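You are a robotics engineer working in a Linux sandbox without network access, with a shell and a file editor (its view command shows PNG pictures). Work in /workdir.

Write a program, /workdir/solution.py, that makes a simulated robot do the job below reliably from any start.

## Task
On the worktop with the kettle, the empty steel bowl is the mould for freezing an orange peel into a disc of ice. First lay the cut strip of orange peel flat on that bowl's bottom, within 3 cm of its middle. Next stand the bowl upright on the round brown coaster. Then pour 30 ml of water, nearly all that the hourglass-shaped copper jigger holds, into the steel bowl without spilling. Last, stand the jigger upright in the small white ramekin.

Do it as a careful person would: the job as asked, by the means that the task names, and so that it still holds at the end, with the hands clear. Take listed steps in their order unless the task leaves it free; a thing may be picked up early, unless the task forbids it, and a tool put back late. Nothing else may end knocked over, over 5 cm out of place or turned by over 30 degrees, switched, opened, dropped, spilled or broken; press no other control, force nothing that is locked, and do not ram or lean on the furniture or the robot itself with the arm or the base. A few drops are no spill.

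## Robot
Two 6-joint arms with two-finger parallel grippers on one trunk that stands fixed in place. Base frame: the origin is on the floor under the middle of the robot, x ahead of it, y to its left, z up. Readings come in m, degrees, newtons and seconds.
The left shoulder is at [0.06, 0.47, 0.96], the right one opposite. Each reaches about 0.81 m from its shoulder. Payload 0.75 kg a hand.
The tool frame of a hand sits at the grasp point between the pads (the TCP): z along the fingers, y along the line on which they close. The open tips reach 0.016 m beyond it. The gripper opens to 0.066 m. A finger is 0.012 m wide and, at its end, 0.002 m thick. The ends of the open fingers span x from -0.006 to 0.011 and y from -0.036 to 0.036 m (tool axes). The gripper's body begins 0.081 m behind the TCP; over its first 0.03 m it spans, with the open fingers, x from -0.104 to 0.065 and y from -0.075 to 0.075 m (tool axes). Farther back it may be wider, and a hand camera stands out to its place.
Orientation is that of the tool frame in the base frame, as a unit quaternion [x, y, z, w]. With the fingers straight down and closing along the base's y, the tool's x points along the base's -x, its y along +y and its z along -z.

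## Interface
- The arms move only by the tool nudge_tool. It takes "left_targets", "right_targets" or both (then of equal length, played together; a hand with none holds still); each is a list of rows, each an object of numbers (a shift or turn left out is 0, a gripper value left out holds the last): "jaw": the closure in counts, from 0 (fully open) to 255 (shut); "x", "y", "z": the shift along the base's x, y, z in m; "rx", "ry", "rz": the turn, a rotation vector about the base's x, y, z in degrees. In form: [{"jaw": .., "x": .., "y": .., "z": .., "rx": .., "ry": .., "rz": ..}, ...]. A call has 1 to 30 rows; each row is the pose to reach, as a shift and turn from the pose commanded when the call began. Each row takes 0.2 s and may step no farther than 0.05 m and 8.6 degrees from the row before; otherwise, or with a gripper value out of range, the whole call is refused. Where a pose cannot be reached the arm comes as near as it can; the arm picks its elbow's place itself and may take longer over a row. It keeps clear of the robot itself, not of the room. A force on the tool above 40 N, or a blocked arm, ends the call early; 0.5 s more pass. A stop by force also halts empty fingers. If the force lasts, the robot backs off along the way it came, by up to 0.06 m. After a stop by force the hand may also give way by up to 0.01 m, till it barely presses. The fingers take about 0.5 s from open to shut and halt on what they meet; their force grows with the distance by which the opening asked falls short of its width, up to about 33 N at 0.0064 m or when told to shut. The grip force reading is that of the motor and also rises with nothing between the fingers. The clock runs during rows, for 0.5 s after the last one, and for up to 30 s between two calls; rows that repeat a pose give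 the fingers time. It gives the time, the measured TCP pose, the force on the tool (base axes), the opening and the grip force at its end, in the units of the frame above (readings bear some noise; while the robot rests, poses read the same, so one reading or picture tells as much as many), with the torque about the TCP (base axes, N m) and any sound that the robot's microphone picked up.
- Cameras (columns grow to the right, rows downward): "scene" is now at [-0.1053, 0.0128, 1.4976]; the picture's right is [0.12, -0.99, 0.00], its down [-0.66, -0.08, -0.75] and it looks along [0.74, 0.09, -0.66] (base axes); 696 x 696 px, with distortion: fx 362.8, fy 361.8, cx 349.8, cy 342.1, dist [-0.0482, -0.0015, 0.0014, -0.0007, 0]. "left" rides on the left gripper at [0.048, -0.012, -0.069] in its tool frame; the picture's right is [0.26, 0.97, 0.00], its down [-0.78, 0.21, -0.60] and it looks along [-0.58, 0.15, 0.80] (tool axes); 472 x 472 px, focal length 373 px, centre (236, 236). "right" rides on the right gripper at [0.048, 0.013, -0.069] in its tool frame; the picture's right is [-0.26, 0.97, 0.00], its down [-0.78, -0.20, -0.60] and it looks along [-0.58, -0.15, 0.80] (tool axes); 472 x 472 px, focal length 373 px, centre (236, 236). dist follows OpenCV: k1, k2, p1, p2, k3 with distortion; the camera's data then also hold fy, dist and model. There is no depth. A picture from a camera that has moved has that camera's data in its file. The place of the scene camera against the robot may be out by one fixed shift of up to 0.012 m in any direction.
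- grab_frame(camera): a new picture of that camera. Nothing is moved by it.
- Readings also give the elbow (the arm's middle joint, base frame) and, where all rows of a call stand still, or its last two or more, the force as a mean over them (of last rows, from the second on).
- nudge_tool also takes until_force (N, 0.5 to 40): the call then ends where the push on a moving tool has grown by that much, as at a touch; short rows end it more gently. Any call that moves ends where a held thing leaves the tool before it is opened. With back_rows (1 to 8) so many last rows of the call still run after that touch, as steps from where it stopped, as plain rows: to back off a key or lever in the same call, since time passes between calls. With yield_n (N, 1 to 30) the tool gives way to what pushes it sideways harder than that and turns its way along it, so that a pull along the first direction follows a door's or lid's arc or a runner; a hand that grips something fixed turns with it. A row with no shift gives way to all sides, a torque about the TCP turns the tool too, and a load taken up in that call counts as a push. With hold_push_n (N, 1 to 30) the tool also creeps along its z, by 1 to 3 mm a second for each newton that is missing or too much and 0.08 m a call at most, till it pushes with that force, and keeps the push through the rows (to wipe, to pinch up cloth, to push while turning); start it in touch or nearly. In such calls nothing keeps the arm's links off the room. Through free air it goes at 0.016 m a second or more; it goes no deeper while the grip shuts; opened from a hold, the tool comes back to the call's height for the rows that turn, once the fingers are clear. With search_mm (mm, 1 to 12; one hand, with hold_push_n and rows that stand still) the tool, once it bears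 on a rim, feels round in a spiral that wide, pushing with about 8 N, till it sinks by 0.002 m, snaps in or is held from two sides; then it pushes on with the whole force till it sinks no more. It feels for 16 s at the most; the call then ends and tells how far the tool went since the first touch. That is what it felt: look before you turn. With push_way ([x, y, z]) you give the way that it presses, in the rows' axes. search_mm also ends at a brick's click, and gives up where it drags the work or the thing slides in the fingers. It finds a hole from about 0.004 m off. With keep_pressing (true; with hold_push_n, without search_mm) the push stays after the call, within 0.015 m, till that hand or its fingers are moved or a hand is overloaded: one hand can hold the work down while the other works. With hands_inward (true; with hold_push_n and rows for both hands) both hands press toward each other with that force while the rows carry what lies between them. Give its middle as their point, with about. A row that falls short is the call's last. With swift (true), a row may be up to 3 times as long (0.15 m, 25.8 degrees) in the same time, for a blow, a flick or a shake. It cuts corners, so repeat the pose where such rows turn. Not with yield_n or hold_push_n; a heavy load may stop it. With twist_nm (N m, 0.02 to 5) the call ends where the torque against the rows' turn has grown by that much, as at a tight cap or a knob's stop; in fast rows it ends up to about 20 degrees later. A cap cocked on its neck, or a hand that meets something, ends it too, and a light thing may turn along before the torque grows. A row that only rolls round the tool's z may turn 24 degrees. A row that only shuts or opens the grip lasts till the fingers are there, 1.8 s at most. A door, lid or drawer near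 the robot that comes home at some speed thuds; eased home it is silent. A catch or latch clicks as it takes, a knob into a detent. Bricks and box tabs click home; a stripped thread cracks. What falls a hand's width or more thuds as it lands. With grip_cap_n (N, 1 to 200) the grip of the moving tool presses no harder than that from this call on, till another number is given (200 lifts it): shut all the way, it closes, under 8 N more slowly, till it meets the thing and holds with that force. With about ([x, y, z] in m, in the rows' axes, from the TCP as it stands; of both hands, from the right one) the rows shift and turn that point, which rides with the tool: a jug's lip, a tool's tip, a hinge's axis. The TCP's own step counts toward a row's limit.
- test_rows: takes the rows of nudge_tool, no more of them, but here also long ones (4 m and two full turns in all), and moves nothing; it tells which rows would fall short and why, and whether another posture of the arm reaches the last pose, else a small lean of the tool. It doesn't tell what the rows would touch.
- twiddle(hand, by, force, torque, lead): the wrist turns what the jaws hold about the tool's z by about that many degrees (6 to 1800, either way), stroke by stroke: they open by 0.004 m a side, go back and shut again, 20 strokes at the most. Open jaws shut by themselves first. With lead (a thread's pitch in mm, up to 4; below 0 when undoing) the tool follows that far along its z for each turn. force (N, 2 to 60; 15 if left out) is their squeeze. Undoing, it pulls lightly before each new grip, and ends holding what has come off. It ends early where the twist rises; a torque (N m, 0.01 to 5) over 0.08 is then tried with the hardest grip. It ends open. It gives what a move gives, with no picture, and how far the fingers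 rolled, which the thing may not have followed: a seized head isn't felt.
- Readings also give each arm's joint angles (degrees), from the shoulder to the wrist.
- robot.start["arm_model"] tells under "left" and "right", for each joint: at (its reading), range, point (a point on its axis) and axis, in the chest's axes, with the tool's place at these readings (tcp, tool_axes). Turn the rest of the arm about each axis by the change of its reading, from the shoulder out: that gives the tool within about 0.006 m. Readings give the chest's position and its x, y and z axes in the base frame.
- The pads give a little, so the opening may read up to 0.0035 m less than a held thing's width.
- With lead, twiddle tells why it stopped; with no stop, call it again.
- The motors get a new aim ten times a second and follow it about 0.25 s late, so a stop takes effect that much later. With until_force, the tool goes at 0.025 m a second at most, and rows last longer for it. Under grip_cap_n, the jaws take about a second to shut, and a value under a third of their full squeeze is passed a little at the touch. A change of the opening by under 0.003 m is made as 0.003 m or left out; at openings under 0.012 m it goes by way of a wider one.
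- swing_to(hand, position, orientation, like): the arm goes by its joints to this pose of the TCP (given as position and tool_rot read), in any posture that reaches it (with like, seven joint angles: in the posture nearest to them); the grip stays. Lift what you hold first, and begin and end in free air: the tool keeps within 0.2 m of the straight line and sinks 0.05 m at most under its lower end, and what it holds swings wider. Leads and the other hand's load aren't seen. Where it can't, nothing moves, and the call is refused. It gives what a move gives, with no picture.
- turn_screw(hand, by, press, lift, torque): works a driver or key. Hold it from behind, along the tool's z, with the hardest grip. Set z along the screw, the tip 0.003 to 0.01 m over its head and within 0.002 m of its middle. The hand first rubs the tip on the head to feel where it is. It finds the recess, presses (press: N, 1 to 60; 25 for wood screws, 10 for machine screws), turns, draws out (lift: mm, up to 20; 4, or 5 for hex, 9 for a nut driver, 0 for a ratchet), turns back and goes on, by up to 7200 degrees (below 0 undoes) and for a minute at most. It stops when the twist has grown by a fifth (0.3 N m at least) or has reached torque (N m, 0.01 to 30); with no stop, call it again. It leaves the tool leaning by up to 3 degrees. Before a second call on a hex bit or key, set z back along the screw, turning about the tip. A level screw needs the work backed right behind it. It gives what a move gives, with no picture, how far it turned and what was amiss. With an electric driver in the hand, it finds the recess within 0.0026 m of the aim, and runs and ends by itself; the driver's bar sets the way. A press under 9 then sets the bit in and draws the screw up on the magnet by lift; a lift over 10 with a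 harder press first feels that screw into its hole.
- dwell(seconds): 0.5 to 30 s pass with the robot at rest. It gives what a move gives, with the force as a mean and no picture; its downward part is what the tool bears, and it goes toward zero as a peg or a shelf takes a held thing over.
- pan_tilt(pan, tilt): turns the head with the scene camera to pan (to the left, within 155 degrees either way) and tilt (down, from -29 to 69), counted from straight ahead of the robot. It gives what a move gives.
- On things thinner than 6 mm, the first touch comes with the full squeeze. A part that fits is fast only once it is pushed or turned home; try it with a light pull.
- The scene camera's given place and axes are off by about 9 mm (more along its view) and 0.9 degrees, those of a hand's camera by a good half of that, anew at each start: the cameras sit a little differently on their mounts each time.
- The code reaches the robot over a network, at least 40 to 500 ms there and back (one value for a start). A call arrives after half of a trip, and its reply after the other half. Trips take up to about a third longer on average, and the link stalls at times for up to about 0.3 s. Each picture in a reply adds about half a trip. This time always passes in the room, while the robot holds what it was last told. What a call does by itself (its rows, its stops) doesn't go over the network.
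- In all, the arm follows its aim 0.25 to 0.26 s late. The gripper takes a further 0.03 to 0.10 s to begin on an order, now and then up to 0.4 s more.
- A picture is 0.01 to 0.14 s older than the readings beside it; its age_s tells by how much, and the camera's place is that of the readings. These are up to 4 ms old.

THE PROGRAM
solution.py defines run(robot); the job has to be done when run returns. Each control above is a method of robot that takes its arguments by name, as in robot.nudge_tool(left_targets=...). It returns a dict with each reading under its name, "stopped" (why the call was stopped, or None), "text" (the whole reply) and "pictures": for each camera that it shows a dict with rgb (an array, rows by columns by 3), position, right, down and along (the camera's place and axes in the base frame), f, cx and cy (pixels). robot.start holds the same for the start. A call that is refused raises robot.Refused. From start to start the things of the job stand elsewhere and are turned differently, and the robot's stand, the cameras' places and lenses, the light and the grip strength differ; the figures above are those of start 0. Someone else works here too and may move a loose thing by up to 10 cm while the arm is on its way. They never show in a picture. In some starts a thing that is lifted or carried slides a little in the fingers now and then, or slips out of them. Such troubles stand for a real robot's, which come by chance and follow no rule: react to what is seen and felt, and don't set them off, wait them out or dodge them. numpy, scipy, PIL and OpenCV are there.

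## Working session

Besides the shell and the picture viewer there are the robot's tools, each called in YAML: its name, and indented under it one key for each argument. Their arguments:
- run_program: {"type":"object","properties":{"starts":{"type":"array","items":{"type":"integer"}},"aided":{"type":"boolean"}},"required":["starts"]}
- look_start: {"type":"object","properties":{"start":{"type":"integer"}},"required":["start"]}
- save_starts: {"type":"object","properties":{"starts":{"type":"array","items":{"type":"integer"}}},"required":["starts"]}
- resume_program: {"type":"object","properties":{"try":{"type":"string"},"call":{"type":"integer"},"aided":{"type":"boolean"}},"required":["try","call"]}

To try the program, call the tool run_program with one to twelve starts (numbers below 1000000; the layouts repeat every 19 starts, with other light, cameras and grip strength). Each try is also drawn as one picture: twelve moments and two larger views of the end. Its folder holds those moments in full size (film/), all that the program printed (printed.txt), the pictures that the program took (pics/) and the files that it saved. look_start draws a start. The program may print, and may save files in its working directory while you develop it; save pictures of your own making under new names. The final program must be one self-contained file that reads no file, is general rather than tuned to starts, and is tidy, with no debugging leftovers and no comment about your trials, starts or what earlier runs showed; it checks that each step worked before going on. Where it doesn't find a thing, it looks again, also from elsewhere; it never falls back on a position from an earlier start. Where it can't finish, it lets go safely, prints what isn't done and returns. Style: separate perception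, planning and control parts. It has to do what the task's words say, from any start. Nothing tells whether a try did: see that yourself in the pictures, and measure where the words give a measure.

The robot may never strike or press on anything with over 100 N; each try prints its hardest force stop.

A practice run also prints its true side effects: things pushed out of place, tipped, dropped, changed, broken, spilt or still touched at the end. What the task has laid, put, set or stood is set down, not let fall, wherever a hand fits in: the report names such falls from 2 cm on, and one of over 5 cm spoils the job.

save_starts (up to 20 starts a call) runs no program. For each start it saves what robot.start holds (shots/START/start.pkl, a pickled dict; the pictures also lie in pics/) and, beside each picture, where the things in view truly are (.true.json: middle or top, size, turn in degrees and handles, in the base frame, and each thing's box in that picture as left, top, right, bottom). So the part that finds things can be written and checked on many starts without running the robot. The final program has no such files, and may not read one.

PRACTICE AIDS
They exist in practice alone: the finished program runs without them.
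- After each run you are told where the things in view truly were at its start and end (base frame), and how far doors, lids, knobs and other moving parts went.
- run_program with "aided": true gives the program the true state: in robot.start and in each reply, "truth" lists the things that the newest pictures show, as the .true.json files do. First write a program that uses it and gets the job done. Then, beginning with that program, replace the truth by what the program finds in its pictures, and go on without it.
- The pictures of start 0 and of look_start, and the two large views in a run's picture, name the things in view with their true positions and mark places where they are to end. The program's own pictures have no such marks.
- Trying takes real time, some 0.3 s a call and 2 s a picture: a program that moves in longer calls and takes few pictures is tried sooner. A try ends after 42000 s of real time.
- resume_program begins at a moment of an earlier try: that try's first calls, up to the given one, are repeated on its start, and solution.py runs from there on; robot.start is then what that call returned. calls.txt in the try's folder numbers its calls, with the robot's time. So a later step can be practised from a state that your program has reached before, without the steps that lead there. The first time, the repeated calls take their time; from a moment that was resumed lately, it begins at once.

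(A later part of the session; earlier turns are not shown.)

```bash
cd /workdir && cat src/f_job.py
```

```text
# ======================================================================================================
# The job
# ======================================================================================================

POUR = 30.0             # ml
CLINGING = 3.0          # ml that stay in a tilted jigger beyond what its shape holds
USUAL_FILL = 35.0       # ml that are taken to be in the jigger if the water's line does not show
PEEL_BEND = 0.6         # the peel is held by its own spring, bent to this share of its width
LIGHT_GRIP = 7          # N
ATTEMPTS = 5


def need(plan, what):
    if plan is None:
        raise Trouble("there is no reachable and clear pose to " + what)
    return plan.poses


class Job:
    def __init__(self, robot):
        self.link, self.world = Link(robot), World()
        self.eyes = Eyes(self.link, self.world)
        self.arms = {side: Arm(self.link, self.world, side) for side in SHOULDERS}
        self.taken_at = {}
        self.jigger_arm, self.water, self.poured = None, None, False

    # ---- looking ----

    def sees(self, camera, name):
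        return name in self.eyes.look(camera, name)[1]

    def turn_head(self, pan, tilt):
        if np.abs(np.subtract(self.link.readings["head pan, tilt"], (pan, tilt))).max() > 1:
            self.link.call("pan_tilt", pan=pan, tilt=tilt)
            self.world.head_moved()

    def free_arms(self):
        return [arm for arm in self.arms.values() if not arm.load]

    def rest(self, *arms):
        for arm in arms:
            if arm.load:
                arm.travel(need(arm.planner.aside(arm.load, arm.joints), "hold the %s aside" % arm.load.name)[0])
            else:
                arm.travel(arm.planner.rest())

    def look_from(self, arm, point, distance, pitch, *wanted):
        """Points a hand's camera at a place and looks; returns the View and the names of the things seen."""
        arm.set_jaws(OPEN)
        plan = arm.planner.view_of(point, distance, pitch, self.eyes.mounts[arm.side], arm.joints)
        if plan:
            arm.travel(plan.poses[0])
        return self.eyes.look(arm.side, *wanted)

    def find(self, name):
        """Looks for a thing from ever more places until it is seen."""
        if self.sees("scene", name):
            return
        self.rest(*self.arms.values())
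        if self.sees("scene", name):
            return
        spots = [at_height((0.48, y), TOP) for y in (0.1, -0.15, 0.33, -0.33)]
        if name in self.world.known:
            spots.insert(0, self.world.foot(name))
        for spot in spots:
            arm = min(self.free_arms(), key=lambda free: gap(SHOULDERS[free.side], spot))
            found = name in self.look_from(arm, spot, 0.3, 85, name)[1]
            self.rest(arm)
            if found:
                return
            self.world.known.discard(name)
            if self.sees("scene", name):
                return
        for pan in (25, -25):
            self.turn_head(pan, 42)
            found = self.sees("scene", name)
            self.turn_head(0, 45)
            if found:
                return
        raise Trouble("the %s is not to be seen" % name)

    def survey(self):
        """Clears the view, finds all things, and lets each hand's camera learn how its arm really stands."""
        self.turn_head(0, 45)
        self.eyes.look("scene", "jigger")
        for arm in self.arms.values():
            self.eyes.look(arm.side)
            self.rest(arm)
        self.world.known.clear()
        self.eyes.view("scene").spot_fixtures()
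        self.eyes.look("scene", *THINGS)
        for name in THINGS:
            if name not in self.world.known:
                self.find(name)

    def get_bearings(self, arm, *names):
        """A look from afar with the wall's tiles in view, which tells the errors of the joints."""
        middle = np.mean([self.world.foot(name) for name in names], axis=0)
        self.look_from(arm, middle + UP * 0.06, 0.36, 62, *names)

    def close_in(self, arm, name, plan, what):
        """Goes to the first pose of a plan and looks again, until the thing is where the plan has it."""
        for _ in range(5):
            if name not in self.world.known:
                self.find(name)
            arm.travel(need(plan(), what)[0])
            if not any([self.sees("scene", name), self.sees(arm.side, name)]):
                before = self.world.foot(name)
                self.find(name)
                if gap(before, self.world.foot(name)) > 0.01:
                    continue
                arm.travel(need(plan(), what)[0])
            poses = need(plan(), what)
            distance, angle = arm.pose.apart(poses[0])
            if distance < 0.02 and angle < 12:
                return poses
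        raise Trouble("the %s does not stay in its place" % name)

    def shift_of(self, name, *cameras):
        """Looks at a thing once more, just before a hand gets to it; returns by how much its place has changed."""
        before = self.world.foot(name)
        for camera in cameras:
            self.eyes.look(camera, name)
        shift = self.world.foot(name) - before
        if np.linalg.norm(shift) > 0.012:
            raise Trouble("the %s has been moved" % name)
        return shift

    # ---- taking and letting go ----

    def holds(self, arm, name):
        if name == "peel":
            return self.eyes.peel_between_fingers(arm.side)
        least, most = HELD_WIDTHS[name]
        return least < arm.width < most

    def take(self, arm, name, rise):
        """Lifts what the closed fingers hold, and checks that it comes along."""
        if not self.holds(arm, name):
            raise Trouble("the fingers missed the " + name)
        hold = hold_for(arm.pose, self.world.foot(name))
        if name != "bowl":
            hold = hold.shifted([0, -(hold.p + hold.R[:, 2] * JIGGER_GRIP * (name == "jigger"))[1], 0])
        self.world.loads[arm.side], self.taken_at[arm.side] = Load(name, hold), arm.pose
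        self.world.known.discard(name)
        self.world.arm_moved(arm.side, 15)
        lifted = arm.pose.shifted(UP * rise)
        try:
            arm.glide(lifted, 0.004)
        except Halted:      # the robot takes a peel that bends for a lost one
            self.check_hold(arm)
            arm.glide(lifted, 0.004)
        self.check_hold(arm)

    def check_hold(self, arm):
        if not self.holds(arm, arm.load.name):
            raise Trouble("the %s has slipped from the fingers" % arm.load.name)

    def forget_load(self, arm):
        self.world.put(arm.load.name, (arm.pose @ arm.load.pose).p, 0.02)
        self.world.loads[arm.side] = None

    def let_go(self, arm, back):
        """Opens the fingers, and draws them back along their length."""
        name = arm.load.name
        self.forget_load(arm)
        arm.set_jaws({"peel": PEEL_OPENING, "bowl": 0.025, "jigger": 0.046}[name], gradually=True)
        if name == "jigger":
            arm.glide(arm.pose.shifted(UP * 0.012), 0.003)
        arm.glide(arm.planner.drawn_back(arm.pose, back), 0.008, 0.6 * CALM)

    def recover(self):
        """Brings each hand clear of the things after a step went wrong."""
        for arm in self.arms.values():
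            if arm.load and not self.holds(arm, arm.load.name):
                self.forget_load(arm)
            pose = arm.pose
            if arm.load:
                arm.glide(pose.shifted(UP * np.clip(TOP + 0.06 - (pose @ arm.load.pose).p[2], 0, 0.04)), 0.006)
            elif pose.p[2] < TOP + 0.09:
                arm.set_jaws(max(arm.width + 0.012, 0.046), gradually=True)
                arm.glide(pose.shifted(UP * 0.01), 0.004)
                arm.glide(arm.planner.drawn_back(arm.pose, 0.065), 0.008)

    def put_back(self, arm):
        """Sets what the hand holds down where it was taken from."""
        spot = self.taken_at[arm.side]
        arm.travel(spot.shifted(UP * 0.03))
        arm.lower(spot, 0.008)
        self.let_go(arm, 0.07)

    def empty_hands(self, but):
        for arm in self.arms.values():
            if arm.load and arm.load.name != but:
                self.put_back(arm)

    # ---- the peel ----

    def peel_lies_right(self, within=0.022):
        return {"peel", "bowl"} <= self.world.known and gap(self.world.foot("peel"), self.world.foot("bowl")) < within

    def pick_peel(self, arm):
        arm.set_jaws(PEEL_OPENING)
        over, grasp = self.close_in(arm, "peel", lambda: arm.planner.peel_pick(arm.joints), "take the peel")
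        arm.glide(over.towards(grasp, 0.3), 0.004)
        grasp = grasp.shifted(self.shift_of("peel", arm.side))
        arm.glide(grasp.shifted(UP * 0.012), 0.0025)
        if arm.lower(grasp, 0.01):
            self.note_touch(arm, grasp.p[2])
        arm.set_jaws(PEEL_BEND * self.world.peel_width, LIGHT_GRIP)
        self.take(arm, "peel", 0.025)

    def note_touch(self, arm, z):
        """Tells the World that the TCP is at height z, unless that is far from what it holds."""
        read, keys = joints_for(arm.side, self.link.pose(arm.side)), [arm.side + " joints", arm.side + " slop"]

        def misses(state):
            return (tool_pose(arm.side, read + self.world.joint_errors(arm.side, state)).p[2:] - z) / 0.002

        if self.world.surprise(keys, misses) < 3:
            self.world.correct(keys, misses)

    def set_peel_down(self, arm):
        over, lay = self.close_in(arm, "bowl", lambda: arm.planner.peel_lay(arm.load, arm.joints), "lay the peel")
        self.check_hold(arm)
        arm.glide(over, 0.004)
        arm.glide(lay.shifted(UP * 0.014), 0.003)
        lay = lay.shifted(self.shift_of("bowl", "scene"))
        arm.lower(lay.shifted(UP * 0.005), 0.0)
        self.let_go(arm, 0.075)

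    def slide_peel(self, arm):
        """Draws a peel that lies off the middle of the bowl there, under the fingertips."""
        arm.set_jaws(OPEN)
        _, touch, middle = self.close_in(arm, "peel", lambda: arm.planner.peel_slide(arm.joints), "slide the peel")
        arm.set_jaws(SLIDE_OPENING)
        arm.glide(touch.shifted(UP * 0.014), 0.003)
        arm.lower(touch, 0.008)
        arm.follow(arm.planner.straight(arm.joints, Pose(at_height(middle.p, touch.p[2] - 0.003), middle.R)), SLOW, 3)
        for name in ("bowl", "peel"):
            self.world.put(name, self.world.foot("bowl"), 0.015)
        arm.glide(middle.shifted(UP * 0.07), 0.008)

    def lay_peel(self):
        arm = self.arms["left"]
        if not arm.load:
            if self.taken_at:
                self.find("peel")
            if self.peel_lies_right():
                return
        if not arm.load and self.peel_lies_right(SHAPES["bowl"].radius):
            self.slide_peel(arm)
        else:
            if not arm.load:
                self.get_bearings(arm, "peel", "bowl", "coaster")
                self.pick_peel(arm)
            self.set_peel_down(arm)
        if not (self.sees(arm.side, "peel")
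                or "peel" in self.look_from(arm, self.world.foot("bowl"), 0.22, 88, "peel", "bowl")[1]):
            self.find("peel")
        if not self.peel_lies_right():
            raise Trouble("the peel does not lie in the middle of the bowl")

    # ---- the bowl ----

    def bowl_stands_right(self, within=0.014):
        return ({"bowl", "coaster"} <= self.world.known
                and gap(self.world.foot("bowl"), self.world.foot("coaster")) < within)

    def pick_bowl(self, arm):
        arm.set_jaws(BOWL_OPENING)
        over, grasp = self.close_in(arm, "bowl", lambda: arm.planner.bowl_pick(arm.joints), "take the bowl")
        arm.glide(over.towards(grasp, 0.35), 0.003)
        grasp = grasp.shifted(self.shift_of("bowl", arm.side))
        arm.glide(grasp)
        arm.set_jaws(0, LIGHT_GRIP)
        arm.set_jaws(0)
        self.world.known.discard("peel")
        self.take(arm, "bowl", 0.03)

    def stand_bowl(self):
        arm = self.arms["left"]
        self.empty_hands(but="bowl")
        if not arm.load:
            self.find("bowl")
            if self.bowl_stands_right():
                return
            self.pick_bowl(arm)
        for _ in range(4):
            self.eyes.look("scene", "coaster")
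            over, stand, _ = need(arm.planner.bowl_stand(arm.load, arm.joints), "stand the bowl on the coaster")
            if arm.pose.apart(over)[0] < 0.012:
                break
            arm.travel(over)
            self.check_hold(arm)
        arm.glide(stand.shifted(UP * 0.016), 0.002)
        arm.lower(stand, 0.002)
        self.let_go(arm, 0.055)
        self.eyes.look(arm.side, "bowl")
        self.look_from(arm, self.world.foot("bowl"), 0.26, 88, "bowl", "peel")
        self.rest(arm)
        if "bowl" not in self.eyes.look("scene", "bowl", "coaster")[1]:
            self.find("bowl")
        if not self.bowl_stands_right():
            raise Trouble("the bowl does not stand on the middle of the coaster")

    # ---- the jigger ----

    def choose_jigger_arm(self, tilt):
        plans = {side: arm.planner.jigger_pick(arm.joints, tilt) for side, arm in self.arms.items()}
        costs = {side: plan.cost + 8 * (side == "left") for side, plan in plans.items() if plan}
        if not costs:
            raise Trouble("neither arm can work the jigger")
        arm = self.arms[min(costs, key=costs.get)]
        self.rest(*(other for other in self.arms.values() if other is not arm))
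        return arm

    def measure_water(self, arm):
        """Millilitres in the jigger, from the water's line on its wall."""
        amounts = []
        for pitch, distance in ((88, 0.15), (80, 0.13), (96, 0.14), (72, 0.15)):
            mouth = self.world.foot("jigger") + UP * (JIGGER.height - 0.02)
            view, seen = self.look_from(arm, mouth, distance, pitch, "jigger")
            height = water_height(view.picture, view.sightings["jigger"].pose) if "jigger" in seen else None
            amounts += [water_in_jigger(height)] if height else []
            if len(amounts) > 1 and np.diff(sorted(amounts)).min() < 1.5:
                break
        return float(np.median(amounts)) if amounts else None

    def pick_jigger(self, tilt):
        self.find("jigger")
        arm = self.jigger_arm = self.choose_jigger_arm(tilt)
        self.get_bearings(arm, "jigger", "ramekin")
        if tilt and not self.water:
            self.water = self.measure_water(arm) or USUAL_FILL
        arm.set_jaws(JIGGER_OPENING)
        before, near, grasp = self.close_in(arm, "jigger", lambda: arm.planner.jigger_pick(arm.joints, tilt),
                                            "take the jigger")
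        arm.glide(before, 0.004)
        arm.glide(near, 0.003)
        grasp = grasp.shifted(self.shift_of("jigger", arm.side))
        arm.glide(grasp)
        arm.glide(grasp.shifted(self.shift_of("jigger", arm.side)))
        arm.set_jaws(0, LIGHT_GRIP)
        arm.set_jaws(0)
        self.take(arm, "jigger", 0.02)
        self.eyes.look(arm.side)

    def tilt_through(self, arm, stations, pace, stride):
        """Carries the jigger through these poses of its own, however it sits in the fingers by now."""
        tools = [station @ facing(arm.load.pose).inverse() for station in stations]
        arm.follow(np.array([arm.joints] + [joints_for(arm.side, tool) for tool in tools]), pace, stride)
        self.check_hold(arm)
        return tools[-1]

    def pour_water(self):
        if self.poured:
            return
        if not (self.jigger_arm and self.jigger_arm.load):
            if "peel" in self.world.known and not self.peel_lies_right(0.026):
                self.lay_peel()
            self.stand_bowl()
            self.pick_jigger(tilt_to_keep(0.1 * POUR))
        arm, tilt = self.jigger_arm, tilt_to_keep(max(self.water - POUR - CLINGING, 0.1))
        poses = self.close_in(arm, "bowl", lambda: arm.planner.pour(arm.load, arm.joints, tilt), "pour")
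        if not self.bowl_stands_right(0.022):
            self.put_back(arm)
            raise Trouble("the bowl no longer stands on the coaster")
        course = [pose @ facing(arm.load.pose) for pose in poses]
        dry = 1 + int(np.clip(tilt_to_keep(self.water) - 8, 0, 32) / tilt * (len(course) - 1))
        arm.settle(self.tilt_through(arm, course[:dry], CALM, 6), 0.004)
        try:
            shift = self.shift_of("bowl", arm.side, "scene")
        except Trouble:
            self.tilt_through(arm, course[:1], CALM, 6)
            raise
        course = [station.shifted(shift) for station in course]
        self.tilt_through(arm, course[dry:], QUICK, 24)     # a slow stream would creep along the jigger's wall
        for _ in range(3):
            if arm.load_tilt > tilt - 2:
                break
            self.tilt_through(arm, course[-1:], SLOW, 24)
        self.link.call("dwell", seconds=1.2)
        self.poured = arm.load_tilt > tilt - 4
        self.tilt_through(arm, [station.shifted(UP * 0.04) for station in course[-3:3:-1]]
                          + [course[0].shifted(UP * 0.025)], BRISK, 6)
        if not self.poured:
            raise Trouble("the jigger was not tilted far enough")

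    def jigger_stands_right(self):
        return ({"jigger", "ramekin"} <= self.world.known
                and gap(self.world.foot("jigger"), self.world.foot("ramekin")) < 0.022)

    def stand_jigger(self):
        if not (self.jigger_arm and self.jigger_arm.load):
            self.find("jigger")
            if self.jigger_stands_right():
                return
            self.pick_jigger(None)
        arm = self.jigger_arm
        over, stand, _ = self.close_in(arm, "ramekin", lambda: arm.planner.jigger_stand(arm.load, arm.joints),
                                       "stand the jigger in the ramekin")
        self.check_hold(arm)
        arm.settle(over, 0.008)
        arm.glide(stand.shifted(UP * 0.017), 0.003, CALM)
        if not arm.lower(stand, 0.012) or arm.pose.p[2] > stand.p[2] + 0.012:
            raise Trouble("the jigger has not met the ramekin's floor")
        self.let_go(arm, 0.075)
        seen = self.sees(arm.side, "jigger")
        arm.travel(arm.pose.shifted(UP * 0.09))
        if not (self.sees("scene", "jigger") or seen):
            self.find("jigger")
        if not self.jigger_stands_right():
            raise Trouble("the jigger does not stand in the ramekin")

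    # ---- the whole ----

    def attempt(self, *steps):
        """Does these steps, with a few tries; returns None, or else why the last try failed."""
        reason = None
        for _ in range(ATTEMPTS):
            try:
                if reason:
                    self.recover()
                for step in steps:
                    step()
                return None
            except Trouble as trouble:
                reason = str(trouble)
                print("Trouble:", reason)
        return reason

    def run(self):
        steps = [("find the things", self.survey),
                 ("lay the peel in the bowl", self.lay_peel),
                 ("stand the bowl on the coaster", self.stand_bowl),
                 ("pour the water", self.pour_water),
                 ("stand the jigger in the ramekin", self.stand_jigger)]
        for number, (_, step) in enumerate(steps):
            reason = self.attempt(step)
            if reason:
                self.attempt(self.recover, lambda: self.empty_hands(but=None), lambda: self.rest(*self.free_arms()))
                print("Not done: %s (%s)." % (", ".join(task for task, _ in steps[number:]), reason))
                return
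        print("Done.")


def run(robot):
    Job(robot).run()
```

```bash
cd /workdir && cat src/d_plan.py
```

```text
# ======================================================================================================
# Planning
# ======================================================================================================

JIGGER = SHAPES["jigger"]
MARGIN = 0.025          # clearance that is sought between a hand and other things
PEEL_OPENING, SLIDE_OPENING, BOWL_OPENING, JIGGER_OPENING = 0.066, 0.012, 0.04, 0.052
JIGGER_GRIP = 0.056     # height at which the jigger is gripped, just over its waist
JIGGER_WAIST = 0.024
LIP_RADIUS = 0.052      # distance of the jigger's lip from the bowl's axis while it pours
LIP_ASIDE = 70          # angle between the stream and the way from the lip to the bowl's axis
POUR_STATIONS = 13
BOWL_BERTH = ((0.04, 0.06, 0.068, 0.094, 0.1), (0.02, 0.04, 0.067, 0.067, 0.008))     # least height by radius

Plan = namedtuple("Plan", "cost poses")


def water_in_jigger(height, tilt=0.0):
    """Millilitres in the jigger when the water meets its lowest wall `height` over the foot."""
    step = 0.0002
    heights = np.arange(JIGGER_BOTTOM + step / 2, JIGGER.height, step)
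    radii = JIGGER.radius_at(heights) - JIGGER_WALL
    shore = (heights - height) / np.tan(np.radians(max(tilt, 1e-3))) + JIGGER.radius_at(height) - JIGGER_WALL
    shore = np.clip(shore / radii, -1, 1)
    return 1e6 * step * float((radii ** 2 * (np.arccos(shore) - shore * np.sqrt(1 - shore ** 2))).sum())


def tilt_to_keep(millilitres):
    """Tilt at which the jigger pours out all but so much."""
    tilts = np.arange(85.0, 20.0, -0.5)
    return float(np.interp(millilitres, [water_in_jigger(JIGGER.height, tilt) + 1e-6 * (90 - tilt)
                                         for tilt in tilts], tilts))


def load_points(load):
    if load is None:
        return np.zeros((0, 3))
    if load.name == "peel":
        return load.pose.to_outer(Shape.circle(-0.008, 0.032, 12))
    return load.pose.to_outer(SHAPES[load.name].surface(16))


def hold_for(tool, foot):
    """Pose in the tool frame of a thing that stands upright at `foot`."""
    return tool.inverse() @ standing(foot)


def facing(hold):
    """The same hold of a round thing, with its x axis turned the way that the fingers point."""
    return Pose(hold.p, hold.R @ about_z(heading(hold.R[2])))


def pouring_course(hold, tilt, way):
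    """Tool poses in the bowl's frame that tilt the jigger towards the heading `way`, and the lip's mean place.

    The stream runs along the ring between the peel and the bowl's wall, and the lip stays as low as the
    jigger and the hand allow: water that falls far or meets the peel splashes out.
    """
    body = np.vstack(GRIPPER_PARTS + [finger_points(JIGGER_WAIST)] + [hold.to_outer(
        Shape.circle(h, JIGGER.radius_at(h), 12)) for h in np.linspace(0, JIGGER.height, 13)])
    lip, tools, heights = -LIP_RADIUS * level(way - np.sign(way) * LIP_ASIDE), [], []
    angles = np.linspace(0, tilt, POUR_STATIONS)
    for angle in angles:
        R = turn(angle * level(way + 90))
        tools.append(Pose(lip - R @ (JIGGER.radius * level(way) + JIGGER.height * UP), R) @ hold.inverse())
        points = tools[-1].to_outer(body)
        heights.append((np.interp(np.hypot(points[:, 0], points[:, 1]), *BOWL_BERTH) - points[:, 2]).max())
    for k in range(1, len(angles)):
        heights[k] = max(heights[k:] + [heights[k - 1] - 0.003 * angles[1]])
    course = [tool.shifted(UP * height) for tool, height in zip(tools, heights)]
    return course, at_height(lip, np.mean(heights[len(angles) // 2:]))


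class Planner:
    """Chooses poses and paths for one arm, clear of what the World holds."""

    def __init__(self, world, side):
        self.world, self.side = world, side

    def bearing(self, point):
        return heading(point - SHOULDERS[self.side])

    def _obstacles(self, skip):
        things = [(self.world.foot(name), SHAPES[name].radius, SHAPES[name].height)
                  for name in self.world.known if name not in skip and name in ("bowl", "jigger", "ramekin")]
        rows = [(*foot[:2], radius, foot[2] + height) for foot, radius, height in
                things + list(self.world.fixtures.values())]
        return np.array(rows).reshape(-1, 4)

    def _gauge(self, width, load, skip, floor):
        """A function that gives the clearance of the arm at some joint angles."""
        hand = np.vstack(GRIPPER_PARTS + [finger_points(width), load_points(load)])
        x, y, radius, top = self._obstacles(skip).T

        def clearance(q):
            elbow, wrist, tool = arm_chain(self.side, q)
            points = np.vstack([tool.to_outer(hand), link_points(elbow, wrist)])
            beside = np.hypot(points[:, :1] - x, points[:, 1:2] - y) - radius
            above = points[:, 2:] - top
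            apart = np.where((beside > 0) & (above > 0), np.hypot(beside, above), np.maximum(beside, above))
            return min(apart.min(initial=1), points[:, 2].min() - floor)

        return clearance

    def _best(self, options, now, width, load=None, skip=(), extra=None):
        """The cheapest of the options (cost, poses) that is in reach and clear, or None."""
        clearance, best = self._gauge(width, load, skip, TOP - MARGIN), None
        for cost, poses in sorted(options, key=lambda option: option[0]):
            if best and cost >= best.cost:
                break
            joints = np.array([joints_for(self.side, pose) for pose in poses])
            room = joint_room(joints)
            if room < 0 or np.abs(np.diff(joints, axis=0)).max(initial=0) > 60:
                continue
            cost += 0.3 * max(0, 10 - room) + 0.012 * np.abs(joints[0] - now).sum()
            if best and cost >= best.cost:
                continue
            clear = min(clearance(q) for q in joints)
            cost += 300 * max(0, MARGIN - clear) + (extra(poses) if extra else 0)
            if clear > 0.002 and cost < (best.cost if best else 1e3):
                best = Plan(cost, poses)
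        return best

    # ---- paths ----

    def straight(self, start, goal):
        """Joint angles along the straight line from the joint angles `start` to the pose `goal`."""
        first = tool_pose(self.side, start)
        distance, angle = first.apart(goal)
        parts = np.linspace(0, 1, int(max(distance / 0.012, angle / 4)) + 2)
        return np.array([start] + [joints_for(self.side, first.towards(goal, part)) for part in parts[1:]])

    def swept(self, start, goal):
        end = joints_for(self.side, goal)
        return np.linspace(start, end, int(np.abs(end - start).max() / 2.5) + 2)

    def _ways(self, start, goal, level_only):
        """Candidate paths as lists of legs, the lowest and shortest first."""
        first = tool_pose(self.side, start)
        low, aside = max(first.p[2], goal.p[2]), np.cross(UP, unit(goal.p - first.p))
        stations = [[]]
        for rise in (0, 0.03, 0.06, 0.1, 0.15):
            ends = [Pose(at_height(pose.p, low + rise), pose.R) for pose in (first, goal)]
            stations += [ends, ends[:1], ends[1:]]
            stations += [[ends[0], ends[0].towards(ends[1], 0.5).shifted(aside * by), ends[1]]
                         for by in (0.05, -0.05, 0.11, -0.11)]
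        for vias, kind in itertools.product(stations, (self.straight,) if level_only else (self.straight, self.swept)):
            legs, q = [], start
            for pose in vias + [goal]:
                legs.append(kind(q, pose))
                q = legs[-1][-1]
            yield legs

    def route(self, start, goal, width, load, skip=()):
        """Legs of joint angles that lead to `goal` clear of all things; a load stays level."""
        clearance = self._gauge(width, load, skip, TOP)
        ends = [start, joints_for(self.side, goal)]
        tight = [(tool_pose(self.side, q).p, clearance(q)) for q in ends]
        least_room = min(0, joint_room(np.array(ends))) - 2
        best, best_spare = None, -0.012
        for legs in self._ways(start, goal, load is not None):
            path = np.vstack(legs)
            if joint_room(path) < least_room or np.abs(np.diff(path, axis=0)).max() > 20:
                continue
            spare = 1
            for q in path:
                here = tool_pose(self.side, q).p
                need = min([MARGIN] + [clear + 0.3 * np.linalg.norm(here - end) for end, clear in tight])
                spare = min(spare, clearance(q) - need)
                if spare <= best_spare:
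                    break
            if spare > best_spare:
                best, best_spare = legs, spare
            if spare > -0.003:
                break
        if best is None:
            raise Trouble("there is no clear way for the %s arm" % self.side)
        return best

    # ---- poses ----

    def rest(self):
        return Pose(SHOULDERS[self.side] * [0, 1.06, 0] + [0.28, 0, TOP + 0.25], pointing(0, 88))

    def drawn_back(self, pose, by):
        """The pose that lies back along the fingers by that much, or as far as the arm reaches."""
        poses = [pose.shifted(-part * by * pose.R[:, 2]) for part in np.linspace(1, 0, 8)]
        return next((back for back in poses if joint_room(joints_for(self.side, back)) > -4), pose)

    def aside(self, load, now):
        """A pose that keeps a load upright and the arm out of the scene camera's view of the things."""
        options = []
        for x, out, z, yaw in itertools.product((0.34, 0.42), (0.95, 0.8), (0.06, 0.14), range(0, 360, 20)):
            foot = np.array([x, out * SHOULDERS[self.side][1], TOP + z])
            options.append((10 * (x + z - out), [Pose(foot, about_z(yaw)) @ load.pose.inverse()]))
        return self._best(options, now, JIGGER_OPENING, load)

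    def view_of(self, point, distance, pitch, mount, now):
        """A pose from which the hand's camera sees `point`, with the fingers about `pitch` below level."""
        target = mount.to_outer(unit([0, -0.15, 1]) * distance)
        options = []
        for more, swing, far in itertools.product((0, -10, -20, -30, 10), (0, 25, -25, 50, -50), (1, 1.25, 0.8)):
            R = pointing(self.bearing(point) + swing, pitch + more)
            pose = Pose(point - R @ (mount.p + (target - mount.p) * far), R)
            if pose.p[2] < TOP + 0.24:
                options.append((abs(more) / 5 + abs(swing) / 25 + 10 * abs(far - 1), [pose]))
        return self._best(options, now, OPEN)

    def peel_pick(self, now):
        """Poses over and at the peel, leaning no more than its way into the bowl needs."""
        foot, options = self.world.foot("peel"), []
        for lean, turned, flip in itertools.product((0, 10, -10, 20, -20, 30, -30), (0, 10, -10, 20, -20), (0, 180)):
            R = pointing(self.world.peel_axis + turned + flip, 90 + lean)
            grasp = Pose(foot - TIP * R[:, 2] + UP * 0.006 * abs(np.sin(np.radians(lean))), R)
            options.append((abs(lean) / 4 + abs(turned) / 3, [grasp.shifted(UP * 0.065), grasp]))
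        onward = {}

        def laying(poses):
            key = round(poses[1].R[2, 0], 2)
            if key not in onward:
                onward[key] = self.peel_lay(Load("peel", hold_for(poses[1], foot)), now)
            return onward[key].cost if onward[key] else 500

        return self._best(options, now, PEEL_OPENING, None, (), laying)

    def _rim_cost(self, poses):
        """Cost of the gripper's body coming near the bowl's rim at the second of these poses."""
        body = poses[1].to_outer(np.vstack(GRIPPER_PARTS)) - self.world.foot("bowl")
        near_rim = np.abs(np.hypot(body[:, 0], body[:, 1]) - SHAPES["bowl"].radius) < 0.022
        spare = body[near_rim, 2].min(initial=1) - SHAPES["bowl"].height
        return 1e3 if spare < 0.003 else 400 * max(0, 0.015 - spare)

    def peel_lay(self, load, now):
        """Poses over the bowl and with the peel on its bottom."""
        bottom = self.world.foot("bowl") + UP * FLOORS["bowl"]
        outward, options = level(self.bearing(bottom)), []
        for yaw, short, tip in itertools.product(range(0, 360, 15), (0, 0.008), (0, 10, 20)):
            peel = Pose(bottom - short * outward, turn(-tip * np.cross(UP, outward)) @ about_z(yaw))
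            lay = peel.shifted(UP * 0.03 * np.sin(np.radians(tip))) @ load.pose.inverse()
            options.append((300 * short + tip, [lay.shifted(UP * 0.078), lay]))
        return self._best(options, now, PEEL_OPENING, load, ("bowl",), self._rim_cost)

    def peel_slide(self, now):
        """Poses over a peel that lies in the bowl, with the fingertips on it, and with it in the bowl's middle."""
        foot, options = self.world.foot("peel"), []
        way = at_height(self.world.foot("bowl") - foot, 0)
        for lean, swing in itertools.product((0, 10, 20, 30), range(-90, 91, 30)):
            R = turn(-lean * level(self.bearing(foot) + 90)) @ pointing(self.bearing(foot) + swing, 90)
            touch = Pose(foot + UP * 0.003 - TIP * R[:, 2], R)
            options.append((lean / 4 + 2 * abs(R[:, 1] @ unit(way)),
                            [touch.shifted(UP * 0.07 + way / 2), touch, touch.shifted(way)]))
        return self._best(options, now, SLIDE_OPENING, None, ("bowl",), self._rim_cost)

    def bowl_pick(self, now):
        """Poses over and at the bowl's rim, at a place from which it can be stood on the coaster."""
        foot, options = self.world.foot("bowl"), []
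        for swing, lean, flip in itertools.product(range(-100, 101, 20), (6, 14, 22, 30), (90, -90)):
            inward = level(self.bearing(foot) + swing)
            R = turn(-lean * np.cross(UP, inward)) @ pointing(heading(inward) + flip, 90)
            grasp = Pose(foot - 0.0785 * inward + UP * 0.047, R)
            options.append((abs(swing) / 25 + (lean - 6) / 3, [grasp.shifted(-0.055 * R[:, 2]), grasp]))
        onward = {}

        def standing_cost(poses):
            key = round(poses[1].R[2, 1], 2)
            if key not in onward:
                load = Load("bowl", hold_for(poses[1], foot))
                onward[key] = self.bowl_stand(load, joints_for(self.side, poses[1]))
            return onward[key].cost if onward[key] else 1e3

        return self._best(options, now, BOWL_OPENING, None, ("bowl",), standing_cost)

    def bowl_stand(self, load, now):
        """Poses over the coaster, with the bowl on it, and clear of its rim again."""
        foot = self.world.foot("coaster") + UP * FLOORS["coaster"]
        for x, y, radius, _ in self._obstacles(("bowl",)):
            spare = gap(foot, (x, y)) - radius - SHAPES["bowl"].radius
            foot = foot + unit(foot - [x, y, foot[2]]) * np.clip(0.018 - spare, 0, 0.006)
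        options = []
        for yaw in range(0, 360, 10):
            stand = Pose(foot, about_z(yaw)) @ load.pose.inverse()
            options.append((0, [stand.shifted(UP * 0.03), stand, stand.shifted(-0.05 * stand.R[:, 2])]))
        return self._best(options, now, BOWL_OPENING, load, ("bowl",))

    def jigger_pick(self, now, tilt):
        """Poses before and at the jigger, for a hold that allows pouring (unless tilt is None) and standing it."""
        foot, options = self.world.foot("jigger"), []
        for swing, pitch in itertools.product(range(-72, 73, 8), (32, 38, 26)):
            R = pointing(self.bearing(foot) + swing, pitch)
            grasp = Pose(foot + UP * JIGGER_GRIP + 0.002 * level(self.bearing(foot) + swing), R)
            options.append((abs(swing) / 25 + abs(pitch - 33) / 3,
                            [grasp.shifted(-0.075 * R[:, 2]), grasp.shifted(-0.035 * R[:, 2]), grasp]))
        onward = {}

        def later_cost(poses):
            q = joints_for(self.side, poses[-1])
            key = (round(poses[-1].R[2, 2], 2), q[3] > 0)
            if key not in onward:
                load = Load("jigger", hold_for(poses[-1], foot))
                plans = [self.jigger_stand(load, q)] + ([self.pour(load, q, tilt)] if tilt else [])
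                onward[key] = sum(plan.cost if plan else 1e3 for plan in plans)
            return onward[key]

        in_ramekin = self.world.floor_under("jigger") > TOP + FLOORS["coaster"]
        return self._best(options, now, JIGGER_OPENING, None, ("jigger", "ramekin")[:1 + in_ramekin], later_cost)

    def pour(self, load, now, tilt):
        """Poses from upright over the bowl's rim to `tilt`, at even steps of the tilt, with the lip kept low."""
        bowl, hold, options = self.world.foot("bowl"), facing(load.pose), []
        for way in (45, 60, 75, 90, -45, -60, -75, -90):
            course, lip = pouring_course(hold, tilt, way)
            for swing in range(-96, 97, 12):
                frame = Pose(bowl, about_z(self.bearing(bowl) + swing))
                spare = min(self._off_peel(frame.to_outer(lip + throw * level(way))) for throw in (0, 0.015, 0.03))
                options.append((abs(swing) / 40 + 400 * (lip[2] - 0.08) + 300 * max(0, 0.025 - spare),
                                [frame @ tool for tool in course]))
        return self._best(options, now, JIGGER_WAIST, load, ("bowl",))

    def _off_peel(self, point):
        """Level distance of a point from the peel's outline."""
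        if "peel" not in self.world.known:
            return 1.0
        inner = Pose(self.world.foot("peel"), about_z(self.world.peel_axis)).to_inner(point)[:2]
        return np.linalg.norm(np.maximum(0, np.abs(inner) - np.array([0.7, 0.5]) * self.world.peel_width))

    def jigger_stand(self, load, now):
        """Poses over the ramekin, with the jigger in it, and drawn back from it."""
        foot = self.world.foot("ramekin") + UP * FLOORS["ramekin"]
        grip, options = facing(load.pose).inverse(), []
        for swing in range(-72, 73, 8):
            stand = Pose(foot, about_z(self.bearing(foot) + swing)) @ grip
            options.append((abs(swing) / 25,
                            [stand.shifted(UP * 0.065), stand, stand.shifted(UP * 0.012 - 0.075 * stand.R[:, 2])]))
        return self._best(options, now, JIGGER_OPENING, None, ("jigger", "ramekin"))
```

```bash
cd /workdir && cat src/e_arm.py && cat dev/hooks.py && cat src/a_head.py
```

```text
# ======================================================================================================
# Control
# ======================================================================================================

QUICK, BRISK, CALM, SLOW = 0.04, 0.026, 0.018, 0.007        # paces, in m a row
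DEAD_BAND = np.array([0.12, 0.7, 0.35, 0.2, 0.3, 0.05])     # by so much a joint's aim must lead it against friction
FINEST = np.array([0.07, 0.07, 0.08, 0.25, 0.2, 0.4])       # no joint is turned back for less than this
HELD_WIDTHS = {"bowl": (0.0009, 0.015), "jigger": (0.015, 0.042)}


class Link:
    """Calls the robot and keeps its newest readings."""

    def __init__(self, robot):
        self.robot, self.readings = robot, robot.start

    def call(self, control, **arguments):
        try:
            reply = getattr(self.robot, control)(**arguments)
        except self.robot.Refused as refusal:
            raise Trouble("%s was refused: %s" % (control, refusal))
        if "left_position" in reply:
            self.readings = reply
        return reply

    def picture(self, camera):
        return self.call("grab_frame", camera=camera)["pictures"][camera]

    def pose(self, side):
        return Pose(np.array(self.readings[side + "_position"]),
                    Rotation.from_quat(self.readings[side + "_tool_rot"]).as_matrix())

    def width(self, side):
        return self.readings[side + "_width"]


class Arm:
    """Moves one arm so that its true joint angles, as the World knows them, follow a path."""

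    def __init__(self, link, world, side):
        self.link, self.world, self.side = link, world, side
        self.planner = Planner(world, side)
        self._start_afresh()

    def _start_afresh(self):
        self.aim = joints_for(self.side, self.link.pose(self.side))
        self.lead = np.zeros(6)

    @property
    def joints(self):
        return joints_for(self.side, self.link.pose(self.side)) + self.world.joint_errors(self.side)

    @property
    def pose(self):
        return tool_pose(self.side, self.joints)

    @property
    def width(self):
        return self.link.width(self.side)

    @property
    def load(self):
        return self.world.loads[self.side]

    @property
    def load_tilt(self):
        return angle_between((self.pose @ self.load.pose).R[:, 2], UP)

    def _nudge(self, rows, **options):
        before = self.joints
        reply = self.link.call("nudge_tool", **{self.side + "_targets": rows}, **options)
        self.world.arm_moved(self.side, np.abs(self.joints - before).max())
        if reply["stopped"] or any("out of reach" in key for key in reply):
            self._start_afresh()
        if reply["stopped"]:
            raise Halted("the %s arm was stopped: %s" % (self.side, reply["stopped"]))

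    def _aim_along(self, aims):
        """Sends joint aims as rows of tool poses."""
        steps = [self.aim]
        for aim in aims:
            distance, angle = tool_pose(self.side, steps[-1]).apart(tool_pose(self.side, aim))
            steps.extend(np.linspace(steps[-1], aim, int(max(distance / 0.044, angle / 7.5)) + 2)[1:])
        for first in range(1, len(steps), 30):
            origin, rows = tool_pose(self.side, self.aim), []
            for self.aim in steps[first:first + 30]:
                pose = tool_pose(self.side, self.aim)
                values = [*(pose.p - origin.p), *rotvec(pose.R @ origin.R.T)]
                rows.append(dict(zip(("x", "y", "z", "rx", "ry", "rz"), map(float, values))))
            self._nudge(rows)

    def _pass_through(self, stations):
        """One row for each of these joint angles, with each joint led against its friction."""
        turning_point, aims = self.joints, []
        offset = self.aim - self.lead - turning_point
        for q in stations:
            moving = np.abs(q - turning_point) > FINEST
            self.lead = np.where(moving, np.sign(q - turning_point) * DEAD_BAND, self.lead)
            turning_point = np.where(moving, q, turning_point)
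            aims.append(q + offset + self.lead)
        self._aim_along(aims)

    def follow(self, path, pace, stride=24):
        """Goes along a path of joint angles, and makes up for the lag after every `stride` rows."""
        poses = [tool_pose(self.side, q) for q in path]
        lengths = [max(distance, angle / 170, np.abs(change).max() / 260) + 1e-9 for (distance, angle), change in
                   zip((a.apart(b) for a, b in zip(poses, poses[1:])), np.diff(path, axis=0))]
        along = np.concatenate([[0], np.cumsum(lengths)])
        time = np.linspace(0, 1, int(along[-1] / pace) + 2)[1:]
        eased = (time - 0.07 * np.sin(2 * np.pi * time)) * along[-1]
        stations = np.column_stack([np.interp(eased, along, column) for column in np.transpose(path)])
        for chunk in np.array_split(stations, -(-len(stations) // stride)):
            self._pass_through(chunk)

    def settle(self, goal, tolerance):
        for _ in range(7):
            distance, angle = self.pose.apart(goal)
            if distance < tolerance and angle < 0.4 + 400 * tolerance:
                return
            self.follow(self.planner.swept(self.joints, goal), SLOW)
        if self.pose.apart(goal)[0] > 0.008 + tolerance:
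            raise Trouble("the %s arm does not get to its place" % self.side)

    def glide(self, goal, tolerance=0.0018, pace=SLOW):
        """A short straight move close to things."""
        path = self.planner.straight(self.joints, goal)
        if joint_room(path[-1]) < -8 or np.abs(np.diff(path, axis=0)).max() > 25:
            raise Trouble("the %s arm cannot reach that far" % self.side)
        self.follow(path, pace, stride=4)
        self.settle(goal, tolerance)

    def travel(self, goal, skip=()):
        """A move of any length round the things that are in the way."""
        for leg in self.planner.route(self.joints, goal, self.width, self.load, skip):
            if np.abs(leg[-1] - self.joints).max() > 0.5:
                self.follow(np.vstack([self.joints, leg[1:]]), CALM if self.load else BRISK, 10)
                self.settle(tool_pose(self.side, leg[-1]), 0.006)

    def lower(self, goal, beyond):
        """Feels down to `goal`, and up to `beyond` further; tells whether it met something, and then rests on it."""
        step, held_back, free_offset = 0.003, 0.0, self.aim - self.lead - self.joints
        for _ in range(60):
            z = self.pose.p[2]
            if z < goal.p[2] - beyond + 0.001:
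                return False
            self._pass_through([joints_for(self.side, Pose(at_height(goal.p, z - step), goal.R))])
            missing = step - (z - self.pose.p[2])
            held_back = max(0.0, held_back + missing - 0.0007)
            if held_back == 0:
                free_offset = self.aim - self.lead - self.joints
            if held_back > np.interp(z - goal.p[2], (0.005, 0.015), (0.0035, 0.02)):     # joints stick at times
                break
        self.lead = np.zeros(6)
        self._aim_along([self.joints + free_offset])
        return True

    def set_jaws(self, width, force=200, gradually=False):
        steps = max(1, int(abs(width - self.width) / 0.0032)) if gradually else 1
        jaws = np.clip(255 * (1 - np.linspace(self.width, width, steps + 1)[1:] / OPEN), 0, 255)
        self._nudge([{"jaw": float(jaw)} for jaw in (*jaws, jaws[-1], jaws[-1])], grip_cap_n=force)




# ---------------- development hooks ----------------
import pickle, copy, time as _time, traceback
_N = {'bowl': 'steel cube bowl', 'coaster': 'coaster', 'ramekin': 'ramekin', 'jigger': 'tall copper jigger', 'peel': 'orange peel'}
_S = dict(truth={}, calls=0, looks=[], moves=[], job=None)
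_LOG = open('dev.txt', 'w')
def _p(*a):
    print('[%d %.0fs]' % (_S['calls'], _S['job'].link.readings['time']), *a, file=_LOG); _LOG.flush()
def _mm(v): return '(' + ' '.join('%.0f' % x for x in np.asarray(v) * 1000) + ')'
def _f1(v): return '(' + ' '.join('%.1f' % x for x in v) + ')'
_call = Link.call
def _call2(self, control, **kw):
    _S['calls'] += 1
    r = _call(self, control, **kw)
    for t in r.get('truth', []): _S['truth'][t['name']] = dict(t, at=_S['calls'])
    if r.get('stopped') or any('reach' in k or 'sound' in k or 'heard' in k for k in r): _p('!!!', r['text'][:300].replace('\n', ' | '))
    if control == 'grab_frame': _S['pic'] = r['pictures'][kw['camera']]
    if control == 'nudge_tool':
        a = _S['job'].arms['left' if 'left_targets' in kw else 'right']
        _S['moves'].append((_S['calls'], a.side, a.aim.copy(), a.lead.copy(), joints_for(a.side, self.pose(a.side)), r[a.side + '_ft_force'], r[a.side + '_width']))
    return r
Link.call = _call2
_find = find_shape
def find_shape(picture, shape, feet, reach, lifts=(0.0,)):
    r = _find(picture, shape, feet, reach, lifts)
    _S.setdefault('finds', []).append('%s%s%s' % ([k for k in SHAPES if SHAPES[k] is shape][0][0], 'W' if reach > 0.06 else '', ':%.2f/%.2f/%.2f' % (r[1], r[0].quality, r[0].share) if r else ':-'))
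    return r
_put = World.put
def _put2(self, name, place, spread):
    _p('   put', name, np.round(place, 3), 'was', self.foot(name).round(3) if name in self.known else None); _put(self, name, place, spread)
World.put = _put2
_look = Eyes.look
def _look2(self, camera, *wanted):
    _S['finds'] = []; w = self.world
    pre = dict(world=copy.deepcopy(w.__dict__), mounts=dict(self.mounts), checks=dict(self.finger_checks), readings={k: v for k, v in self.link.readings.items() if k not in ('pictures', 'text')})
    before = {s: tool_pose(s, self.true_joints(s)) for s in SHOULDERS}
    v, seen = _look(self, camera, *wanted)
    _S['looks'].append(dict(pre, call=_S['calls'], camera=camera, wanted=wanted, pic=_S['pic'], truth=dict(_S['truth'])))
    s = ' '.join(n[0] + _mm((w.foot(n) - _S['truth'][_N[n]]['centre'])[:2]) if _N[n] in _S['truth'] else n[0] for n in THINGS if n in seen)
    if camera != 'scene':
        now = tool_pose(camera, self.true_joints(camera))
        s += ' | d' + _mm(now.p - before[camera].p) + _f1(rotvec(now.R @ before[camera].R.T)) + ' je' + _f1(w.joint_errors(camera))
    for side, load in w.loads.items():
        if load:
            P = tool_pose(side, self.true_joints(side)) @ load.pose; t = _S['truth'].get(_N[load.name])
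            mid = P.to_outer(UP * (SHAPES[load.name].height / 2 if load.name != 'peel' else 0.004))
            s += ' | held tilt %.1f' % angle_between(P.R[:, 2], UP) + (' true %s err %s' % (t.get('tilt'), _mm(mid - t['centre'])) if t and t['at'] == _S['calls'] else '')
    _p('look', camera, wanted, s, '|', ' '.join(_S['finds']))
    return v, seen
Eyes.look = _look2
def _wrap(cls, name, after=None):
    f = getattr(cls, name)
    def g(self, *a, **k):
        if after is None: _p('>>', name)
        r = f(self, *a, **k)
        if after: after(self, r, *a, **k)
        return r
    setattr(cls, name, g)
for _n in ('survey', 'lay_peel', 'pick_peel', 'stand_bowl', 'pick_bowl', 'pour_water', 'pick_jigger', 'stand_jigger', 'recover', 'put_back', 'find', 'let_go'): _wrap(Job, _n)
_wrap(Arm, 'glide', lambda s, r, goal, *a, **k: _p('   glide', s.side, goal.p.round(3), 'err', _mm(s.pose.p - goal.p), '%.1f' % s.pose.apart(goal)[1]))
_wrap(Arm, 'travel', lambda s, r, goal, *a, **k: _p('   travel', s.side, goal.p.round(3), 'err', _mm(s.pose.p - goal.p), 'q', s.joints.round()))
_wrap(Arm, 'lower', lambda s, r, goal, *a, **k: _p('   lower', r, 'err', _mm(s.pose.p - goal.p)))
_wrap(Arm, 'set_jaws', lambda s, r, *a, **k: _p('   jaws', a, s.width, s.link.readings[s.side + '_gripper_force']))
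_wrap(Job, 'measure_water', lambda s, r, *a: (_p('WATER', r), print('water', r)))
_wh = water_height
def water_height(*a):
    r = _wh(*a); _p('   water height', r); return r
_print = print
def run(robot):
    job = _S['job'] = Job(robot)
    global print
    def print(*a, **k):
        _print(*a, **k)
        if 'file' not in k: _p('PRINT', *a)
    try: job.run()
    except Exception: _print(traceback.format_exc()[-1500:])
    _print('calls', _S['calls'], 'time', job.link.readings['time'], 'water', job.water)
    pickle.dump(dict(looks=[{k: _plain(v) for k, v in l.items()} for l in _S['looks']], moves=_S['moves']), open('looks.pkl', 'wb'))
def _plain(v):
    if isinstance(v, Pose): return ('Pose', v.p, v.R)
    if isinstance(v, Load): return ('Load', v.name, _plain(v.pose))
    if isinstance(v, dict): return {k: _plain(x) for k, x in v.items()}
    return v
"""Peel into the steel bowl, bowl onto the coaster, 30 ml from the jigger into the bowl, jigger into the ramekin.

The left hand moves the peel and the bowl; the jigger is worked by the hand that reaches it better.
Lengths are in m, angles in degrees and positions in the base frame, unless a docstring says otherwise.

Parts:  geometry -> perception (Picture, Shape, World, View, Eyes) -> planning (Planner)
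        -> control (Link, Arm) -> the job (Job).
"""
import itertools
from collections import namedtuple

import cv2
import numpy as np
from scipy.ndimage import gaussian_filter1d, map_coordinates, maximum_filter
from scipy.optimize import least_squares
from scipy.spatial.transform import Rotation

TOP = 0.91              # height of the worktop
UP = np.array([0.0, 0.0, 1.0])
OPEN = 0.066            # widest opening of a gripper
TIP = 0.016             # the fingertips reach this far beyond the TCP


class Trouble(Exception):
    """A step cannot be finished."""


class Halted(Trouble):
    """The robot has ended a move early."""


# ======================================================================================================
# Geometry
# ======================================================================================================

def unit(v):
    v = np.asarray(v, float)
    return v / np.maximum(np.linalg.norm(v, axis=-1, keepdims=True), 1e-12)


def turn(rotvec):
    """Rotation matrix of a rotation vector in degrees."""
    return Rotation.from_rotvec(rotvec, degrees=True).as_matrix()


def rotvec(matrix):
    return Rotation.from_matrix(matrix).as_rotvec(degrees=True)


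def heading(v):
    return np.degrees(np.arctan2(v[1], v[0]))


def level(azimuth):
    """Level unit vector with that heading."""
    return np.array([np.cos(np.radians(azimuth)), np.sin(np.radians(azimuth)), 0.0])


def at_height(point, z):
    return np.array([point[0], point[1], z])


def gap(a, b):
    """Level distance of two points."""
    return float(np.hypot(a[0] - b[0], a[1] - b[1]))


def angle_between(a, b):
    return float(np.degrees(np.arccos(np.clip(unit(a) @ unit(b), -1, 1))))


def aligning(a, b):
    """The smallest rotation that takes direction a to direction b."""
    return turn(unit(np.cross(a, b)) * angle_between(a, b))


def pointing(azimuth, pitch):
    """Tool axes with the fingers along `azimuth`, `pitch` below level, and closing level."""
    return about_z(azimuth) @ about_y(90 + pitch)


class Pose(namedtuple("Pose", "p R")):
    """A place p and axes R (as columns)."""

    def __matmul__(self, other):
        return Pose(self.p + self.R @ other.p, self.R @ other.R)

    def inverse(self):
        return Pose(-self.R.T @ self.p, self.R.T)

    def to_outer(self, points):
        return np.asarray(points) @ self.R.T + self.p

    def to_inner(self, points):
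        return (np.asarray(points) - self.p) @ self.R

    def shifted(self, by):
        return Pose(self.p + by, self.R)

    def towards(self, other, part):
        return Pose(self.p + (other.p - self.p) * part, turn(rotvec(other.R @ self.R.T) * part) @ self.R)

    def apart(self, other):
        """Distance and angle to another pose."""
        return np.linalg.norm(other.p - self.p), np.linalg.norm(rotvec(other.R @ self.R.T))


def standing(foot):
    return Pose(np.asarray(foot, float), np.eye(3))


# ======================================================================================================
# The robot's build
# ======================================================================================================

SHOULDERS = {"left": np.array([0.06, 0.47, 0.96]), "right": np.array([0.06, -0.47, 0.96])}
UPPER_ARM, FOREARM, HAND, ELBOW_SET = 0.3059, 0.3, 0.1997, 11.27
JOINT_RANGE = np.array([[-170, 170], [-100, 66], [28, 172], [-168, 168], [13, 123], [-170, 170]])


def about_y(angle):
    c, s = np.cos(np.radians(angle)), np.sin(np.radians(angle))
    return np.array([[c, 0, s], [0, 1, 0], [-s, 0, c]])


def about_z(angle):
    c, s = np.cos(np.radians(angle)), np.sin(np.radians(angle))
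    return np.array([[c, -s, 0], [s, c, 0], [0, 0, 1]])


def arm_chain(side, q):
    """Elbow, wrist and tool pose at the six joint angles q."""
    swing = about_z(q[0])
    forearm = swing @ about_y(q[1] + q[2])
    tool = forearm @ about_z(q[3]) @ about_y(q[4]) @ about_z(q[5])
    elbow = SHOULDERS[side] + UPPER_ARM * (swing @ about_y(q[1] + ELBOW_SET))[:, 2]
    wrist = elbow + FOREARM * forearm[:, 2]
    return elbow, wrist, Pose(wrist + HAND * tool[:, 2], tool)


def tool_pose(side, q):
    return arm_chain(side, q)[2]


def joints_for(side, pose):
    """Joint angles with the elbow up; they lie outside JOINT_RANGE if the pose is out of reach."""
    wrist = pose.p - HAND * pose.R[:, 2] - SHOULDERS[side]
    bend = np.arccos(np.clip((wrist @ wrist - UPPER_ARM ** 2 - FOREARM ** 2) / (2 * UPPER_ARM * FOREARM), -1, 1))
    lean = (np.arctan2(np.hypot(*wrist[:2]), wrist[2])
            - np.arctan2(FOREARM * np.sin(bend), UPPER_ARM + FOREARM * np.cos(bend)))
    swing, lean, bend = heading(wrist), np.degrees(lean), np.degrees(bend)
    rest = (about_z(swing) @ about_y(lean + bend)).T @ pose.R
    roll = heading(rest[:, 2])
    rest = about_z(-roll) @ rest
    return np.array([swing, lean - ELBOW_SET, bend + ELBOW_SET, roll,
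                     heading([rest[2, 2], rest[0, 2]]), heading([rest[1, 1], rest[1, 0]])])


def joint_room(q):
    """Least angle by which the joints stay inside their range."""
    return float(np.minimum(q - JOINT_RANGE[:, 0], JOINT_RANGE[:, 1] - q).min())


def box_points(*ranges):
    return np.array(list(itertools.product(*(np.linspace(a, b, int((b - a) / 0.025) + 2) for a, b in ranges))))


GRIPPER_PARTS = [box_points((-0.03, 0.03), (-0.075, 0.075), (-0.111, -0.081)),      # rail
                 box_points((0.03, 0.068), (-0.033, 0.033), (-0.111, -0.062)),      # camera
                 box_points((-0.104, -0.03), (-0.03, 0.03), (-0.125, -0.081)),      # bracket
                 box_points((-0.04, 0.04), (-0.04, 0.04), (-0.21, -0.111))]         # motor


def finger_corners(width, side):
    """Corners of one finger in the tool frame: four at its tip, then four at its root."""
    inner = side * width / 2
    tip = [(x, inner + side * t, TIP) for x in (0.0075, -0.002) for t in (0, 0.002)]
    root = [(0.0205, inner, -0.05), (0.0205, inner + side * 0.0305, -0.05),
            (-0.0164, inner, -0.05), (-0.0164, inner + side * 0.0305, -0.05)]
    return np.array(tip + root)


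def finger_points(width):
    fingers = [finger_corners(width, side) for side in (-1, 1)]
    return np.vstack([c[:4] + (c[4:] - c[:4]) * part for c in fingers for part in np.linspace(0, 1.25, 8)])


def link_points(start, end):
    """Points that wrap one link of an arm."""
    corners = 0.028 * np.array(list(itertools.product((-1, 1), repeat=3)))
    return (np.linspace(start, end, 7)[:, None] + corners).reshape(-1, 3)
```

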